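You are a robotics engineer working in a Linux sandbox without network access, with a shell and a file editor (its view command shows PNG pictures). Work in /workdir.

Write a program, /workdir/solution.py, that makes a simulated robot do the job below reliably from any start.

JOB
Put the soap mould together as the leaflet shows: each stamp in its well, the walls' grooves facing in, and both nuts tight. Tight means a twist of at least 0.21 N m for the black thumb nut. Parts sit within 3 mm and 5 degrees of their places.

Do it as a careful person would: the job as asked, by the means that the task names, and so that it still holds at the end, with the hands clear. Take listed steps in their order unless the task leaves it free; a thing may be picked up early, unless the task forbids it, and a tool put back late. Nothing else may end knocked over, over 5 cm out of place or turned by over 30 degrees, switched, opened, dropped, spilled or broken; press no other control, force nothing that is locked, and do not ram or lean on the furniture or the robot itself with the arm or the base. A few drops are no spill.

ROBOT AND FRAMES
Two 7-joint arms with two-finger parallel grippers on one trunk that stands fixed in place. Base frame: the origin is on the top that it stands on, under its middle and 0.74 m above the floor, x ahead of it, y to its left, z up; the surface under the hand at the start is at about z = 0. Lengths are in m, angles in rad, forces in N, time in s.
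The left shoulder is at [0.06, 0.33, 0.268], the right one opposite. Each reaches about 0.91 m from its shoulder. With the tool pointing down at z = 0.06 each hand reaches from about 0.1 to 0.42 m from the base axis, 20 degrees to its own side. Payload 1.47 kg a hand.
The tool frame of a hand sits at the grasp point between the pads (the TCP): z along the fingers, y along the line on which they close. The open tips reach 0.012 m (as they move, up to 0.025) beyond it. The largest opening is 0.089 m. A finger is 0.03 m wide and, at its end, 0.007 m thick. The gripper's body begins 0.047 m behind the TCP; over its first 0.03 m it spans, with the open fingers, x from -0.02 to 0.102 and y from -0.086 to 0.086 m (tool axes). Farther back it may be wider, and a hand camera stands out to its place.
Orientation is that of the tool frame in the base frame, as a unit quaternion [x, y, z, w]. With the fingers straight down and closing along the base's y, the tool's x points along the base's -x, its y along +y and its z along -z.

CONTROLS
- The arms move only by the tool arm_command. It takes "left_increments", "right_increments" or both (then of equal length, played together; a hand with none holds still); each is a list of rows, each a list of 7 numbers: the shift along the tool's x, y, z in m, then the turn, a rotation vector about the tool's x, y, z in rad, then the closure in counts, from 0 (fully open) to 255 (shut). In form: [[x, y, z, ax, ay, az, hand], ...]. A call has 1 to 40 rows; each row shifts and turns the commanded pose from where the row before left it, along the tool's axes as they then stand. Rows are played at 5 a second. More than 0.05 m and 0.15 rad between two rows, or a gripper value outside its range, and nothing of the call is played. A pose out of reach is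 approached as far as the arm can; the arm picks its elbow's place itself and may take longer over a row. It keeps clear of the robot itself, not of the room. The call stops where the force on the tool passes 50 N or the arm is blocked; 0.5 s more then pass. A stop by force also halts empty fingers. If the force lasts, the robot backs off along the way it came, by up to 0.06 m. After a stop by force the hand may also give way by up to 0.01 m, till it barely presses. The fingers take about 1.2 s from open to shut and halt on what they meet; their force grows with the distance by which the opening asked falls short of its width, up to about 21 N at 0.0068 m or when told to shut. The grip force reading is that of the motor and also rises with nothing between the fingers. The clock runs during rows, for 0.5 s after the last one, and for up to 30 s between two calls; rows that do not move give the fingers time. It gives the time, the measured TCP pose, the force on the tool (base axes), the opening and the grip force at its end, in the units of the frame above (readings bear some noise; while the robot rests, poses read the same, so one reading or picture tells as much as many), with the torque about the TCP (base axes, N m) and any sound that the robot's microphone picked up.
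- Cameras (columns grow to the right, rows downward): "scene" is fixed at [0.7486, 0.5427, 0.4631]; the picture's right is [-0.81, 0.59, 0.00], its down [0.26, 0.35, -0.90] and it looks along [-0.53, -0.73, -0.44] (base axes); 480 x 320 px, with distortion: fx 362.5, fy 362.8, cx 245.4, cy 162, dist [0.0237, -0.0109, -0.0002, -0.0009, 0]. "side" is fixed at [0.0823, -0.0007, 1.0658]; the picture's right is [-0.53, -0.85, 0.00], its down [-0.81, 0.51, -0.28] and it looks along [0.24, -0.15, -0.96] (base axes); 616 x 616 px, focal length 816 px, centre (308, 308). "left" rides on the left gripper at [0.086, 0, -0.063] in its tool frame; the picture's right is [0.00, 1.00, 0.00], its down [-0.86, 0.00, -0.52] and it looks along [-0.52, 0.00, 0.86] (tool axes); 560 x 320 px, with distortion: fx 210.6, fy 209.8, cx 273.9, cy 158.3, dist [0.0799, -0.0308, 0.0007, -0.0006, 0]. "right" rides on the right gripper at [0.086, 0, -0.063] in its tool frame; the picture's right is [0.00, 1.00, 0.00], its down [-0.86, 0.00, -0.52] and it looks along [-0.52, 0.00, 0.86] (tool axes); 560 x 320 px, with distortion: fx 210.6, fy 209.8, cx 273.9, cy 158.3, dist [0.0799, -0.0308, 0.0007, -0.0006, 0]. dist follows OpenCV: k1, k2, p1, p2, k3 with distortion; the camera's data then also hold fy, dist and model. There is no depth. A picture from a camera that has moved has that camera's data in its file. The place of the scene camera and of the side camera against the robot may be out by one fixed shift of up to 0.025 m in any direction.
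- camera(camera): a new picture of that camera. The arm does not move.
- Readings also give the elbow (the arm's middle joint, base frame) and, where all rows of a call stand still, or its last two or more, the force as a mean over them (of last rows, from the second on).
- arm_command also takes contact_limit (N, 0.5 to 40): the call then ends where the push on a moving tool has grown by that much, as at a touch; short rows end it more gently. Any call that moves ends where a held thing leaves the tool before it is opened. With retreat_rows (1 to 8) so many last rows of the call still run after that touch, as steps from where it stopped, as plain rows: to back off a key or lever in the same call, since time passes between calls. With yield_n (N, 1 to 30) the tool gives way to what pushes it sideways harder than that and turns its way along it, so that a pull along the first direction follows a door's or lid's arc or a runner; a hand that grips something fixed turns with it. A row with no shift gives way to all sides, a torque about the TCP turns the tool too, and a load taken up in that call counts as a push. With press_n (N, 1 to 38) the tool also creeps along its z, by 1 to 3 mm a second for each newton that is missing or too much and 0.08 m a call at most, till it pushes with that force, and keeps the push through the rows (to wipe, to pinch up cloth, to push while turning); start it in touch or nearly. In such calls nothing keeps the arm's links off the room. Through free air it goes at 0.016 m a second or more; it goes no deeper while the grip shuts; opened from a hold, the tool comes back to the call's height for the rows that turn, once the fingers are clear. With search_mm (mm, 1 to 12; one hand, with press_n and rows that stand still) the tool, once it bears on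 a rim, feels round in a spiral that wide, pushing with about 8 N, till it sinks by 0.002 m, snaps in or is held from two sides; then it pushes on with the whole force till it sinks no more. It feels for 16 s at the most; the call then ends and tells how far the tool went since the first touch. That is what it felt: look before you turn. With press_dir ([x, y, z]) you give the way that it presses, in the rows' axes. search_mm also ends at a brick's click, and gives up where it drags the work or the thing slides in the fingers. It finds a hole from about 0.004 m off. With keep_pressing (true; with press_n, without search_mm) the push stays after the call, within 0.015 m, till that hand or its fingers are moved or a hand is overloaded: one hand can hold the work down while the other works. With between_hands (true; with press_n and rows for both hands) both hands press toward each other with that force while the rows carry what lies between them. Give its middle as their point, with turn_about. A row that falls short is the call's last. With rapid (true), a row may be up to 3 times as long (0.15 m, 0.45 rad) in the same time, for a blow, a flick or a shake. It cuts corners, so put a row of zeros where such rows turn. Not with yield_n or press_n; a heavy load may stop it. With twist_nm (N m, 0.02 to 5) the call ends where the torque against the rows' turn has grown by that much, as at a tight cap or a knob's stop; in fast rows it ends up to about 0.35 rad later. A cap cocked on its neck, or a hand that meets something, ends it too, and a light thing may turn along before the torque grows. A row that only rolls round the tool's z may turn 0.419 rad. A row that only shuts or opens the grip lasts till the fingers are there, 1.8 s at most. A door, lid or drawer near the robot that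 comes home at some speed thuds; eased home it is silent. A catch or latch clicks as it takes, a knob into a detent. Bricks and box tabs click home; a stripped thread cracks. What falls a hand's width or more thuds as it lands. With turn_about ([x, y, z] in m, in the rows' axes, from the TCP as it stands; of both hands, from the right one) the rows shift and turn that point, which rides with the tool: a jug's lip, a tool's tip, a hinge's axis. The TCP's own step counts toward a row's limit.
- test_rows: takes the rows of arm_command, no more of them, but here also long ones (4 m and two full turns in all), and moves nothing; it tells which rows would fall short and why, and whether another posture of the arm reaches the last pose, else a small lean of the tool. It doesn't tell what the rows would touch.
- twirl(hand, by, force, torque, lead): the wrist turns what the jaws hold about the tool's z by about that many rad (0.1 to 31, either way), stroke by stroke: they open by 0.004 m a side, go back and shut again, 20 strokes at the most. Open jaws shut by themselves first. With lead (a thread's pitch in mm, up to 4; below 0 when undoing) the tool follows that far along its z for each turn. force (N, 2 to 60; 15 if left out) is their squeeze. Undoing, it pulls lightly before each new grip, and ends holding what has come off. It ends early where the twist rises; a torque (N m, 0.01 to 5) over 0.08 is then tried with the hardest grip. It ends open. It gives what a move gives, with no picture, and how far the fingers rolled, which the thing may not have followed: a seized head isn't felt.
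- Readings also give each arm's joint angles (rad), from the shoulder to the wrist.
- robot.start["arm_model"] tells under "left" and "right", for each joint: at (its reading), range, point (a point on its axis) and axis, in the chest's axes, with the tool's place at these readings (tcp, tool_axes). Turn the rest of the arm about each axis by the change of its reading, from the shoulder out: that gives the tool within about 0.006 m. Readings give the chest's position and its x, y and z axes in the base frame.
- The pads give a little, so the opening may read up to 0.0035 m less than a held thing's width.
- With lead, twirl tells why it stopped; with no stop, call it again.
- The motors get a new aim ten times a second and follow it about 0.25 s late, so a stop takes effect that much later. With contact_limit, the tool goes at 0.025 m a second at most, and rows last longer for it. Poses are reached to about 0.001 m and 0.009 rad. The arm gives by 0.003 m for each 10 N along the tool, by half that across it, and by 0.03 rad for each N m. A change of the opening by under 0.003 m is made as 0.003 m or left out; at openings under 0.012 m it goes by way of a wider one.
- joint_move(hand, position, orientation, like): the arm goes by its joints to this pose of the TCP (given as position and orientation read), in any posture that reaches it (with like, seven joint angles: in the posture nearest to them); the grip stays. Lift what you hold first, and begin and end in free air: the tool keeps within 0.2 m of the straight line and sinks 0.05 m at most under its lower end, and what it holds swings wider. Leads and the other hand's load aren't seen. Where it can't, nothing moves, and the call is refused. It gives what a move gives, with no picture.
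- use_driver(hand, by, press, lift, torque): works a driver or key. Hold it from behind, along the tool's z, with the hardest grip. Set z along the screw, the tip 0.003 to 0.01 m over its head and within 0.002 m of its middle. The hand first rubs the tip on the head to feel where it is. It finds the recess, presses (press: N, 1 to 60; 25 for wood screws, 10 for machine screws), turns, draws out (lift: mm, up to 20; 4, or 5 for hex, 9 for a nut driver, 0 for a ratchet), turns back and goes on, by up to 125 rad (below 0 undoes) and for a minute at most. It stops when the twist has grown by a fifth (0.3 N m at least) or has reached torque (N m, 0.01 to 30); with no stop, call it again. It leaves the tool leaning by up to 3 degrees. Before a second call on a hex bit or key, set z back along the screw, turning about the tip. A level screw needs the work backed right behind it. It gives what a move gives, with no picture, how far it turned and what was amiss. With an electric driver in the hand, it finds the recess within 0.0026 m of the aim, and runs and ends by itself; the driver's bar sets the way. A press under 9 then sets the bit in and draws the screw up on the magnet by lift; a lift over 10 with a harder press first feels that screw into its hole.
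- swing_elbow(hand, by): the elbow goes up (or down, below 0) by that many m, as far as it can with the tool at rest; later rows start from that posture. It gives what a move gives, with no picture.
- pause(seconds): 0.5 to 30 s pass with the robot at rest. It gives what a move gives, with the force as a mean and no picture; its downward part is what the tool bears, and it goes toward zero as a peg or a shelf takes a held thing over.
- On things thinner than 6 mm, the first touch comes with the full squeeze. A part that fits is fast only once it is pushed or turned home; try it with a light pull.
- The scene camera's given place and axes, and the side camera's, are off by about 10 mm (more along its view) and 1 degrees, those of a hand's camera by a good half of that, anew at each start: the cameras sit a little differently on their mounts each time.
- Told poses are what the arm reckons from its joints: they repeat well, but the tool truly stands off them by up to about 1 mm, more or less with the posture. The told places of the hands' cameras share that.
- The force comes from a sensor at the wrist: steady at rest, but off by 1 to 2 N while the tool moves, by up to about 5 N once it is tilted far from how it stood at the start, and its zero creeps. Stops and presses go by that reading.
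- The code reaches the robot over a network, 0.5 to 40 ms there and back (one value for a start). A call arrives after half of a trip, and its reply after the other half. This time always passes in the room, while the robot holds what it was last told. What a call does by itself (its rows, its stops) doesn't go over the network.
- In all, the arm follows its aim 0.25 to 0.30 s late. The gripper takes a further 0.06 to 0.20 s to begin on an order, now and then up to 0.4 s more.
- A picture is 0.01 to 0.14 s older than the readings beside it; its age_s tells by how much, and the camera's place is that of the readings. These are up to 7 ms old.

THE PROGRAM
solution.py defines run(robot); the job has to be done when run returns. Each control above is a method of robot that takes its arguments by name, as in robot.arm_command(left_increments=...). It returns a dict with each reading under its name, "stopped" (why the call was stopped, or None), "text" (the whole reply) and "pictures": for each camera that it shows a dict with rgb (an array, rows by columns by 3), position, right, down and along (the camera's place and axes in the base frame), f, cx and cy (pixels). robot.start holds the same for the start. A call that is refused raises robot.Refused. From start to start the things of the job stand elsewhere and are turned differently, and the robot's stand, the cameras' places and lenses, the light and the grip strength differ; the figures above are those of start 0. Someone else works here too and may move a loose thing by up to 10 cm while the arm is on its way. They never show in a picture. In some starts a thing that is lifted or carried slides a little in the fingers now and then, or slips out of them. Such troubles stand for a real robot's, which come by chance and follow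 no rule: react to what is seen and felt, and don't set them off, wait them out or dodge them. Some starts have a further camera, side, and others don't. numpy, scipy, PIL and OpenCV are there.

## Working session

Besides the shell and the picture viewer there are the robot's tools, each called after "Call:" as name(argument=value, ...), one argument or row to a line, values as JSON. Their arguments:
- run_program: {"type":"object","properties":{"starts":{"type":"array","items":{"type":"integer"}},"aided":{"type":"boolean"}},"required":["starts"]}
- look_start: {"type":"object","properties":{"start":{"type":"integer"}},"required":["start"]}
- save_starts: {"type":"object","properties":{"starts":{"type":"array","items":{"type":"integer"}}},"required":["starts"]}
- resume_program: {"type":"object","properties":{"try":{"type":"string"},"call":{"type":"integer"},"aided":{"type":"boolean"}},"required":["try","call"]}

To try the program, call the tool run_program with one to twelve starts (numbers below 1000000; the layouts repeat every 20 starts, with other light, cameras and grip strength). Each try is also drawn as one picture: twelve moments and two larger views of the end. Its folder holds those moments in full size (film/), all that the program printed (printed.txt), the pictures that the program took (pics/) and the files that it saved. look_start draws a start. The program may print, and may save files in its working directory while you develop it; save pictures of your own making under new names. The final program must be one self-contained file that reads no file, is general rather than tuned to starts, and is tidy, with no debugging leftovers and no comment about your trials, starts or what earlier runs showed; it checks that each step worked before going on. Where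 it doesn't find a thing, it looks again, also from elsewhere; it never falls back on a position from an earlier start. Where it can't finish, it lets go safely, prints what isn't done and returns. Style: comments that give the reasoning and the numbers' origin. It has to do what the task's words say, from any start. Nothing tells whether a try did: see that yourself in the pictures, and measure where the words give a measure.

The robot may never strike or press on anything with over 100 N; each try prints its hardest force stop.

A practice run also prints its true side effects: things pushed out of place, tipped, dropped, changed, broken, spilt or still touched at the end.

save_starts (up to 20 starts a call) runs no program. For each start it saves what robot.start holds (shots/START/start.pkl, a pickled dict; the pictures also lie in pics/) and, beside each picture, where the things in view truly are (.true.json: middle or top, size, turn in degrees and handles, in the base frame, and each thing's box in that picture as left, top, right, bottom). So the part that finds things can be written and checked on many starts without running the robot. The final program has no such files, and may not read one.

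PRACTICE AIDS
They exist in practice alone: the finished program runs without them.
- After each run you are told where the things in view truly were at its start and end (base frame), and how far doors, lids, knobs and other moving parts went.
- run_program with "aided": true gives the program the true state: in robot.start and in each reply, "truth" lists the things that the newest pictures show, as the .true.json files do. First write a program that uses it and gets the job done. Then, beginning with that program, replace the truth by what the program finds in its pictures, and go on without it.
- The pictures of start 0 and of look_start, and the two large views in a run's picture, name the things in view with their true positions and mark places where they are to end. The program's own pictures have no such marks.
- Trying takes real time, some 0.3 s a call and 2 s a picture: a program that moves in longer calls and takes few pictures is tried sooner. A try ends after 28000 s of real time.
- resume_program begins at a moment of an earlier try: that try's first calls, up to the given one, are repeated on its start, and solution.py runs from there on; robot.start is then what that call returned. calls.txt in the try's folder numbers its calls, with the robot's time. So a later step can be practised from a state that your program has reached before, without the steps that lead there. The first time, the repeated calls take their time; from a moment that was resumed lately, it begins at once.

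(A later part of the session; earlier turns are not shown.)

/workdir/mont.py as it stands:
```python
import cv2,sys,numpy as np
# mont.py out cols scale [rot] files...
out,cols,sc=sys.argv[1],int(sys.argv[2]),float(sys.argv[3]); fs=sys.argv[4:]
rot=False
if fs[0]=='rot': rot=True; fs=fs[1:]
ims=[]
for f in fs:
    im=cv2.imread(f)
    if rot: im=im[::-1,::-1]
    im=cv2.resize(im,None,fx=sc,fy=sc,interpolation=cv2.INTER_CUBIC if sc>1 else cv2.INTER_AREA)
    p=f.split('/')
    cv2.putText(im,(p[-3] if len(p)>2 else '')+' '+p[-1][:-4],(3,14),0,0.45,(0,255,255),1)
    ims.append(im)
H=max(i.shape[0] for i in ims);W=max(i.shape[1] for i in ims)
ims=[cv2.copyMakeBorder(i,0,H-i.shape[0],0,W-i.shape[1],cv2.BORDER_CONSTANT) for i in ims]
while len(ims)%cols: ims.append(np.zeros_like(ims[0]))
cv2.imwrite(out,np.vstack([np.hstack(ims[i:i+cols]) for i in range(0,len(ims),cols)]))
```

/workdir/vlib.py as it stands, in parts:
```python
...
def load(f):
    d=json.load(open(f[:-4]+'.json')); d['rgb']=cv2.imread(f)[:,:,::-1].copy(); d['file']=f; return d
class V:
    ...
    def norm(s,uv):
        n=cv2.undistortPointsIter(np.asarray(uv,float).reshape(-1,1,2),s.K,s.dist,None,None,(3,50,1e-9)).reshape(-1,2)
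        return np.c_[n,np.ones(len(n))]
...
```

```bash
cd /workdir
mkdir -p src; cat > src/10_head.py <<'E'
"""Puts the soap mould together in the leaflet's order."""
import cv2
import numpy as np
from scipy.spatial.transform import Rotation

MM = 0.001
DEG = np.pi / 180
EX, EY, EZ = np.eye(3)


# --------------------------------------------------------------------------------------
# Poses are 4 x 4 matrices; lengths are in m.
# --------------------------------------------------------------------------------------

def shift(x=0.0, y=0.0, z=0.0):
    pose = np.eye(4)
    pose[:3, 3] = x, y, z
    return pose


def turn(axis, angle=1.0):
    pose = np.eye(4)
    pose[:3, :3] = Rotation.from_rotvec(np.asarray(axis, float) * angle).as_matrix()
    return pose


def step(six):
    """The pose that a shift and a rotation vector describe, as in a row of arm_command."""
    return shift(*six[:3]) @ turn(six[3:6])


def six_of(pose):
    return np.r_[pose[:3, 3], Rotation.from_matrix(pose[:3, :3]).as_rotvec()]


def inv(pose):
    return np.linalg.inv(pose)


def apply(pose, points):
    return np.asarray(points, float) @ pose[:3, :3].T + pose[:3, 3]


def unit(vectors):
    return vectors / np.maximum(np.linalg.norm(vectors, axis=-1, keepdims=True), 1e-12)


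def yaw_of(pose):
    return np.arctan2(pose[1, 0], pose[0, 0])


def wrap(angle):
    return (angle + np.pi) % (2 * np.pi) - np.pi


def pointing_down(position, yaw):
    """A tool pose with the fingers down and the camera's side (the tool's x) towards yaw."""
    return shift(*position) @ turn(EZ, yaw) @ turn(EX, np.pi)

E
cat > dev.py <<'E'
import pickle, numpy as np
class Recorder:
    """Wraps the robot; logs every call for offline replay."""
    def __init__(s,robot):
        s.r=robot; s.start=robot.start; s.Refused=robot.Refused; s.f=open('log.pkl','wb'); s.n=0
        pickle.dump(('start',{},robot.start),s.f)
    def __getattr__(s,name):
        fn=getattr(s.r,name)
        def call(**kw):
            s.n+=1
            try: r=fn(**kw)
            except s.Refused as e:
                pickle.dump((name,kw,{'refused':str(e)}),s.f); s.f.flush(); raise
            pickle.dump((name,kw,r),s.f); s.f.flush(); s.last=r
            return r
        return call
def read(path):
    out=[]
    with open(path+'/log.pkl','rb') as f:
        while True:
            try: out.append(pickle.load(f))
            except Exception: return out
E
cat > src/50_hand.py <<'E'

# --------------------------------------------------------------------------------------
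# Moving a hand
# --------------------------------------------------------------------------------------

CAMERA_IN_TOOL = np.array([[0.0, -0.8563, -0.5164, 0.086],
                           [1.0, 0.0, 0.0, 0.0],
                           [0.0, -0.5164, 0.8563, -0.063],
                           [0.0, 0.0, 0.0, 1.0]])
COUNTS = [255, 225, 200, 150, 100, 50, 0]                       # closure against opening, as read
OPENINGS = [0.0, 0.0101, 0.0187, 0.0367, 0.0538, 0.0722, 0.0889]


class Hand:
    def __init__(self, robot, name):
        self.robot, self.name = robot, name
        self.side = 1 if name == "left" else -1
        self.shoulder = np.array([0.06, 0.33 * self.side, 0.268])
        self.closure = 0
        self.mount = np.eye(4)
        self.note(robot.start)
        self.aim = self.pose.copy()

    def note(self, reply):
        self.reply = reply
        self.pose = shift(*reply[self.name + "_position"])
        self.pose[:3, :3] = Rotation.from_quat(reply[self.name + "_orientation"]).as_matrix()
        self.opening = reply[self.name + "_opening"]
        self.force = np.array(reply[self.name + "_ft_force"])
        return reply

    def bearing(self, pose):
        return np.arctan2(*(pose[:2, 3] - self.shoulder[:2])[::-1])

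    def wrist_turn(self, pose):
        """The camera's side against the way out from the shoulder; the wrist stops near +-pi."""
        return wrap(np.arctan2(-pose[0, 1] * -1, -pose[1, 1]) - self.bearing(pose))

    def rows_to(self, targets, pace=0.04, spin=0.14):
        rows, now = [], self.aim
        for target in targets:
            ends = [now, target]
            yaws = [self.bearing(p) + self.wrist_turn(p) for p in ends]
            leans = [six_of(inv(pointing_down(p[:3, 3], y)) @ p)[3:] for p, y in zip(ends, yaws)]
            way = target[:3, 3] - now[:3, 3]
            angle = abs(yaws[1] - yaws[0]) + np.linalg.norm(leans[1] - leans[0])
            count = int(np.ceil(max(np.linalg.norm(way) / pace, angle / spin, 1) - 1e-6))
            origin = now[:3, 3]
            for t in np.arange(1, count + 1) / count:
                there = pointing_down(origin + t * way, yaws[0] + t * (yaws[1] - yaws[0]))
                there = there @ turn(leans[0] + t * (leans[1] - leans[0]))
                rows.append([*map(float, six_of(inv(now) @ there)), self.closure])
                now = there
        return rows

    def play(self, rows, **options):
        for first in range(0, len(rows), 40):
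            part = rows[first:first + 40]
            reply = self.note(self.robot.arm_command(**{self.name + "_increments": part}, **options))
            if reply["stopped"]:
                self.aim = self.pose.copy()
                return False
            for row in part:
                self.aim = self.aim @ step(row)
        return True

    def still(self, count):
        return [[0.0] * 6 + [self.closure]] * count

    def move(self, *targets, pace=0.04, settle=0, **options):
        return self.play(self.rows_to(targets, pace) + self.still(settle), **options)

    def open_to(self, width):
        self.closure = int(round(np.interp(width, OPENINGS, COUNTS)))
        self.play(self.still(1))

    def picture(self):
        return self.note(self.robot.camera(camera=self.name))["pictures"][self.name]


def looking(at, yaw, lean, distance):
    pose = pointing_down([0, 0, 0], yaw) @ turn(EY, lean)
    camera = pose @ CAMERA_IN_TOOL
    return shift(*(np.asarray(at) - distance * camera[:3, 2] - camera[:3, 3])) @ pose
E
cat > build.sh <<'E'
cd /workdir; cat src/*.py > main.py
E
sh build.sh; python3 -c "
from main import *
np.set_printoptions(suppress=True,precision=3)
for yaw in (0,0.5,2):
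  p=pointing_down([0.4,0.33,0.2],yaw); print(np.arctan2(p[0,1],-p[1,1]))
p=looking([0.43,0.3,0],0,31*DEG,0.33); print(p, p@CAMERA_IN_TOOL)
"
cat > solution.py <<'E'
import sys
sys.path.insert(0,'/workdir')
from main import *
from dev import Recorder
def run(robot):
    robot=Recorder(robot)
    base=[t for t in robot.start['truth'] if t['name']=='soap mould base'][0]
    C=np.array([*base['centre'][:2],0.03])
    H={n:Hand(robot,n) for n in ('left','right')}
    def park(h): 
        ok=h.move(pointing_down([0.3,0.5*h.side,0.33],0)); print('park',h.name,ok,h.reply['stopped'],h.reply[h.name+'_joint angles'])
    for h in H.values():
        h.move(pointing_down([min(h.aim[0,3],0.40),h.aim[1,3],0.35],np.pi)); park(h)
    for h in H.values():
        s=h.side
        views=[looking([0.43,0.42*s,0],0,31*DEG,0.33), looking([0.28,0.30*s,0],s*90*DEG,15*DEG,0.33),looking([0.43,0.14*s,0],0,31*DEG,0.33),looking([0.28,0.22*s,0],-s*90*DEG,15*DEG,0.33)]
        for yaw,lean,d in ((-s*120,0,0.23),(-s*50,20,0.23),(s*10,0,0.23),(s*60,20,0.23),(s*100,0,0.23)):
            views.append(looking(C,yaw*DEG,lean*DEG,d))
        for p in views:
            ok=h.move(p,settle=2); h.picture()
            e=six_of(inv(p)@h.pose)
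            if not ok or abs(e[:3]).max()>0.002 or abs(e[3:]).max()>0.015: print(h.name,p[:3,3].round(2),ok,h.reply['stopped'],e.round(3),h.reply[h.name+'_joint angles'])
        h.move(shift(z=0.1)@h.aim); park(h)
E
```

```text
0.0
0.5
1.9999999999999998
[[ 0.857  0.     0.515  0.389]
 [ 0.    -1.    -0.     0.3  ]
 [ 0.515  0.    -0.857  0.232]
 [ 0.     0.     0.     1.   ]] [[ 0.    -1.    -0.002  0.431]
 [-1.     0.    -0.     0.3  ]
 [ 0.     0.002 -1.     0.33 ]
 [ 0.     0.     0.     1.   ]]
```

Call:
run_program(
  starts=[0,7],
  aided=true,
)

```text
start 0: the program crashed; ended at 14 s after 6 calls; force stops 0; side effects: none; picture: runs/007_start0/film.png
truly, at the start (base frame, m): soap mould base middle [0.367, -0.155, 0.047], turned -88.0 degrees; long wall middle [0.239, 0.149, 0.028], turned 90.0 degrees; short wall middle [0.395, 0.213, 0.028], turned 90.0 degrees; cross divider middle [0.447, 0.215, 0.028], turned -90.0 degrees; long wall middle [0.291, 0.149, 0.028], turned 90.0 degrees; short wall middle [0.395, 0.085, 0.028], turned 90.0 degrees; cross divider middle [0.447, 0.081, 0.028], turned -90.0 degrees; long divider middle [0.343, 0.149, 0.028], turned -90.0 degrees; lavender stamp middle [0.222, -0.318, 0.007], turned -157.0 degrees; lavender stamp middle [0.233, -0.383, 0.015], turned -149.0 degrees; pine stamp middle [0.398, -0.376, 0.015], turned 177.0 degrees; pine stamp middle [0.399, -0.434, 0.015], turned -176.0 degrees; honey stamp middle [0.451, -0.366, 0.015], turned -90.0 degrees; honey stamp middle [0.451, -0.436, 0.015], turned -90.0 degrees; clamp bar middle [0.37, -0.499, 0.022], turned -4.0 degrees; black thumb nut middle [0.335, -0.578, 0.009], turned 124.0 degrees
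truly, at the end (base frame, m): soap mould base middle [0.367, -0.155, 0.047], turned -88.0 degrees; long wall middle [0.239, 0.149, 0.028], turned 90.0 degrees; short wall middle [0.395, 0.213, 0.028], turned 90.0 degrees; cross divider middle [0.447, 0.215, 0.028], turned -90.0 degrees; long wall middle [0.291, 0.149, 0.028], turned 90.0 degrees; short wall middle [0.395, 0.085, 0.028], turned 90.0 degrees; cross divider middle [0.447, 0.081, 0.028], turned -90.0 degrees; long divider middle [0.343, 0.149, 0.028], turned -90.0 degrees; lavender stamp middle [0.222, -0.318, 0.007], turned -157.0 degrees; lavender stamp middle [0.233, -0.383, 0.015], turned -149.0 degrees; pine stamp middle [0.398, -0.376, 0.015], turned 177.0 degrees; pine stamp middle [0.399, -0.434, 0.015], turned -176.0 degrees; honey stamp middle [0.451, -0.366, 0.015], turned -90.0 degrees; honey stamp middle [0.451, -0.436, 0.015], turned -90.0 degrees; clamp bar middle [0.37, -0.499, 0.022], turned -4.0 degrees; black thumb nut middle [0.335, -0.578, 0.009], turned 124.0 degrees
park left True None [-0.26, -0.66, -0.251, 2.306, -0.155, 1.48, -0.443]
park right True None [-0.363, -0.644, -0.183, 2.306, -0.106, 1.475, -0.503]
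Traceback (most recent call last):
  File "solution.py", line 20, in run
    ok=h.move(p,settle=2); h.picture()
                           ~~~~~~~~~^^
  File "/workdir/main.py", line 137, in picture
    return self.note(self.robot.camera(camera=self.name))["pictures"][self.name]
           ~~~~~~~~~^^^^^^^^^^^^^^^^^^^^^^^^^^^^^^^^^^^^^
  File "/workdir/main.py", line 85, in note
    self.pose = shift(*reply[self.name + "_position"])
                       ~~~~~^^^^^^^^^^^^^^^^^^^^^^^^^
KeyError: 'left_position'

start 7: the program crashed; ended at 14 s after 6 calls; force stops 0; side effects: none; picture: runs/007_start7/film.png
truly, at the start (base frame, m): soap mould base middle [0.323, -0.114, 0.047], turned 12.0 degrees; long wall middle [0.23, 0.195, 0.028], turned 90.0 degrees; short wall middle [0.386, 0.259, 0.028], turned 90.0 degrees; cross divider middle [0.438, 0.262, 0.028], turned -90.0 degrees; long wall middle [0.282, 0.195, 0.028], turned 90.0 degrees; short wall middle [0.333, 0.028, 0.005], turned -159.0 degrees; cross divider middle [0.438, 0.128, 0.028], turned -90.0 degrees; long divider middle [0.334, 0.195, 0.028], turned -90.0 degrees; lavender stamp middle [0.306, -0.393, 0.015], turned -91.0 degrees; lavender stamp middle [0.359, -0.261, 0.007], turned -164.0 degrees; pine stamp middle [0.379, -0.316, 0.015], turned -90.0 degrees; pine stamp middle [0.379, -0.386, 0.015], turned -90.0 degrees; honey stamp middle [0.454, -0.299, 0.015], turned 106.0 degrees; honey stamp middle [0.451, -0.386, 0.015], turned -90.0 degrees; clamp bar middle [0.35, -0.449, 0.022], turned 0.0 degrees; black thumb nut middle [0.255, -0.264, 0.015], turned 173.0 degrees
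truly, at the end (base frame, m): soap mould base middle [0.323, -0.114, 0.047], turned 12.0 degrees; long wall middle [0.23, 0.195, 0.028], turned 90.0 degrees; short wall middle [0.386, 0.259, 0.028], turned 90.0 degrees; cross divider middle [0.438, 0.262, 0.028], turned -90.0 degrees; long wall middle [0.282, 0.195, 0.028], turned 90.0 degrees; short wall middle [0.333, 0.028, 0.005], turned -159.0 degrees; cross divider middle [0.438, 0.128, 0.028], turned -90.0 degrees; long divider middle [0.334, 0.195, 0.028], turned -90.0 degrees; lavender stamp middle [0.306, -0.393, 0.015], turned -91.0 degrees; lavender stamp middle [0.359, -0.261, 0.007], turned -164.0 degrees; pine stamp middle [0.379, -0.316, 0.015], turned -90.0 degrees; pine stamp middle [0.379, -0.386, 0.015], turned -90.0 degrees; honey stamp middle [0.454, -0.299, 0.015], turned 106.0 degrees; honey stamp middle [0.451, -0.386, 0.015], turned -90.0 degrees; clamp bar middle [0.35, -0.449, 0.022], turned 0.0 degrees; black thumb nut middle [0.255, -0.264, 0.015], turned 173.0 degrees
park left True None [-0.213, -0.667, -0.279, 2.306, -0.175, 1.485, -0.419]
park right True None [0.115, -0.756, -0.496, 2.297, -0.326, 1.536, -0.244]
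Traceback (most recent call last):
  File "solution.py", line 20, in run
    ok=h.move(p,settle=2); h.picture()
                           ~~~~~~~~~^^
  File "/workdir/main.py", line 137, in picture
    return self.note(self.robot.camera(camera=self.name))["pictures"][self.name]
           ~~~~~~~~~^^^^^^^^^^^^^^^^^^^^^^^^^^^^^^^^^^^^^
  File "/workdir/main.py", line 85, in note
    self.pose = shift(*reply[self.name + "_position"])
                       ~~~~~^^^^^^^^^^^^^^^^^^^^^^^^^
KeyError: 'left_position'
```

```bash
cd /workdir; sed -i 's/return self.note(self.robot.camera(camera=self.name))\["pictures"\]\[self.name\]/return self.robot.camera(camera=self.name)["pictures"][self.name]/' src/50_hand.py; sh build.sh
cp solution.py survey_exp.py
cat >> solution.py <<'E'
    r=H['right']; l=H['left']
    for at,yaw,lean,d in (([0.37,-0.499,0.028],-90,20,0.2),([0.25,-0.49,0.028],-90,20,0.13),([0.37,-0.499,0.028],0,0,0.17),([0.46,-0.505,0.028],30,25,0.13),([0.37,-0.499,0.028],90,0,0.17),([0.37,-0.499,0.028],-90,-15,0.2),
        ([0.335,-0.578,0.017],0,31,0.13),([0.335,-0.578,0.017],90,0,0.14),([0.335,-0.578,0.017],0,-10,0.15),([0.23,-0.35,0.02],0,10,0.15)):
        r.move(looking(at,yaw*DEG,lean*DEG,d),settle=2); r.picture()
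    r.move(shift(z=0.1)@r.aim)
    # the left gripper seen by the right camera
    r.move(looking([0.3,-0.02,0.2],-90*DEG,-40*DEG,0.3),settle=2)
    for yaw in (90,0):
        l.move(pointing_down([0.3,0.0,0.17],yaw*DEG),settle=1)
        for w in ((0.089,0.05,0.018) if yaw else (0.018,)):
            l.open_to(w); r.picture()
    l.open_to(0.089)
    for at,yaw,lean,d in (([0.29,0.149,0.048],0,31,0.14),([0.395,0.149,0.048],0,25,0.14),([0.44,0.149,0.048],0,0,0.14),([0.34,0.149,0.048],90,20,0.16),([0.34,0.149,0.048],120,-10,0.2)):
        l.move(looking(at,yaw*DEG,lean*DEG,d),settle=2); l.picture()
E
```

```text
(no output)
```

Call:
run_program(
  starts=[0],
  aided=true,
)

```text
start 0: the program ran to its end; ended at 144 s after 87 calls; force stops 0; side effects: none; picture: runs/008_start0/film.png
truly, at the start (base frame, m): soap mould base middle [0.367, -0.155, 0.047], turned -88.0 degrees; long wall middle [0.239, 0.149, 0.028], turned 90.0 degrees; short wall middle [0.395, 0.213, 0.028], turned 90.0 degrees; cross divider middle [0.447, 0.215, 0.028], turned -90.0 degrees; long wall middle [0.291, 0.149, 0.028], turned 90.0 degrees; short wall middle [0.395, 0.085, 0.028], turned 90.0 degrees; cross divider middle [0.447, 0.081, 0.028], turned -90.0 degrees; long divider middle [0.343, 0.149, 0.028], turned -90.0 degrees; lavender stamp middle [0.222, -0.318, 0.007], turned -157.0 degrees; lavender stamp middle [0.233, -0.383, 0.015], turned -149.0 degrees; pine stamp middle [0.398, -0.376, 0.015], turned 177.0 degrees; pine stamp middle [0.399, -0.434, 0.015], turned -176.0 degrees; honey stamp middle [0.451, -0.366, 0.015], turned -90.0 degrees; honey stamp middle [0.451, -0.436, 0.015], turned -90.0 degrees; clamp bar middle [0.37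, -0.499, 0.022], turned -4.0 degrees; black thumb nut middle [0.335, -0.578, 0.009], turned 124.0 degrees
truly, at the end (base frame, m): soap mould base middle [0.367, -0.155, 0.047], turned -88.0 degrees; long wall middle [0.239, 0.149, 0.028], turned 90.0 degrees; short wall middle [0.395, 0.213, 0.028], turned 90.0 degrees; cross divider middle [0.447, 0.215, 0.028], turned -90.0 degrees; long wall middle [0.291, 0.149, 0.028], turned 90.0 degrees; short wall middle [0.395, 0.085, 0.028], turned 90.0 degrees; cross divider middle [0.447, 0.081, 0.028], turned -90.0 degrees; long divider middle [0.343, 0.149, 0.028], turned -90.0 degrees; lavender stamp middle [0.222, -0.318, 0.007], turned -157.0 degrees; lavender stamp middle [0.233, -0.383, 0.015], turned -149.0 degrees; pine stamp middle [0.398, -0.376, 0.015], turned 177.0 degrees; pine stamp middle [0.399, -0.434, 0.015], turned -176.0 degrees; honey stamp middle [0.451, -0.366, 0.015], turned -90.0 degrees; honey stamp middle [0.451, -0.436, 0.015], turned -90.0 degrees; clamp bar middle [0.37, -0.499, 0.022], turned -4.0 degrees; black thumb nut middle [0.335, -0.578, 0.009], turned 124.0 degrees
park left True None [-0.26, -0.661, -0.251, 2.307, -0.155, 1.48, -0.442]
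park right True None [-0.363, -0.646, -0.182, 2.307, -0.106, 1.473, -0.499]
park left True None [1.093, -1.388, -0.714, 2.197, -0.834, 2.091, 0.438]
park right True None [-0.058, -0.696, -0.389, 2.3, -0.243, 1.506, -0.349]
```

```bash
cd /workdir; L=($(ls runs/008_start0/pics/*left.png | grep -v 000_)); R=($(ls runs/008_start0/pics/*right.png | grep -v 000_)); python3 mont.py v/a.png 3 1 ${L[@]:0:4} ${R[@]:0:4} ${R[9]} ${R[10]} ${R[12]} ${R[15]} ${R[16]} ${R[17]} ${R[18]}; python3 mont.py v/b.png 2 1.4 rot ${R[@]:19:4}; echo ${R[@]##*/}; echo ${L[@]##*/}
```

```text
033_right.png 036_right.png 038_right.png 041_right.png 043_right.png 046_right.png 048_right.png 051_right.png 053_right.png 058_right.png 061_right.png 063_right.png 066_right.png 068_right.png 071_right.png 073_right.png 076_right.png 078_right.png 080_right.png 087_right.png 089_right.png 091_right.png 095_right.png
008_left.png 011_left.png 013_left.png 016_left.png 018_left.png 021_left.png 023_left.png 026_left.png 028_left.png 098_left.png 100_left.png 103_left.png 105_left.png 107_left.png
```

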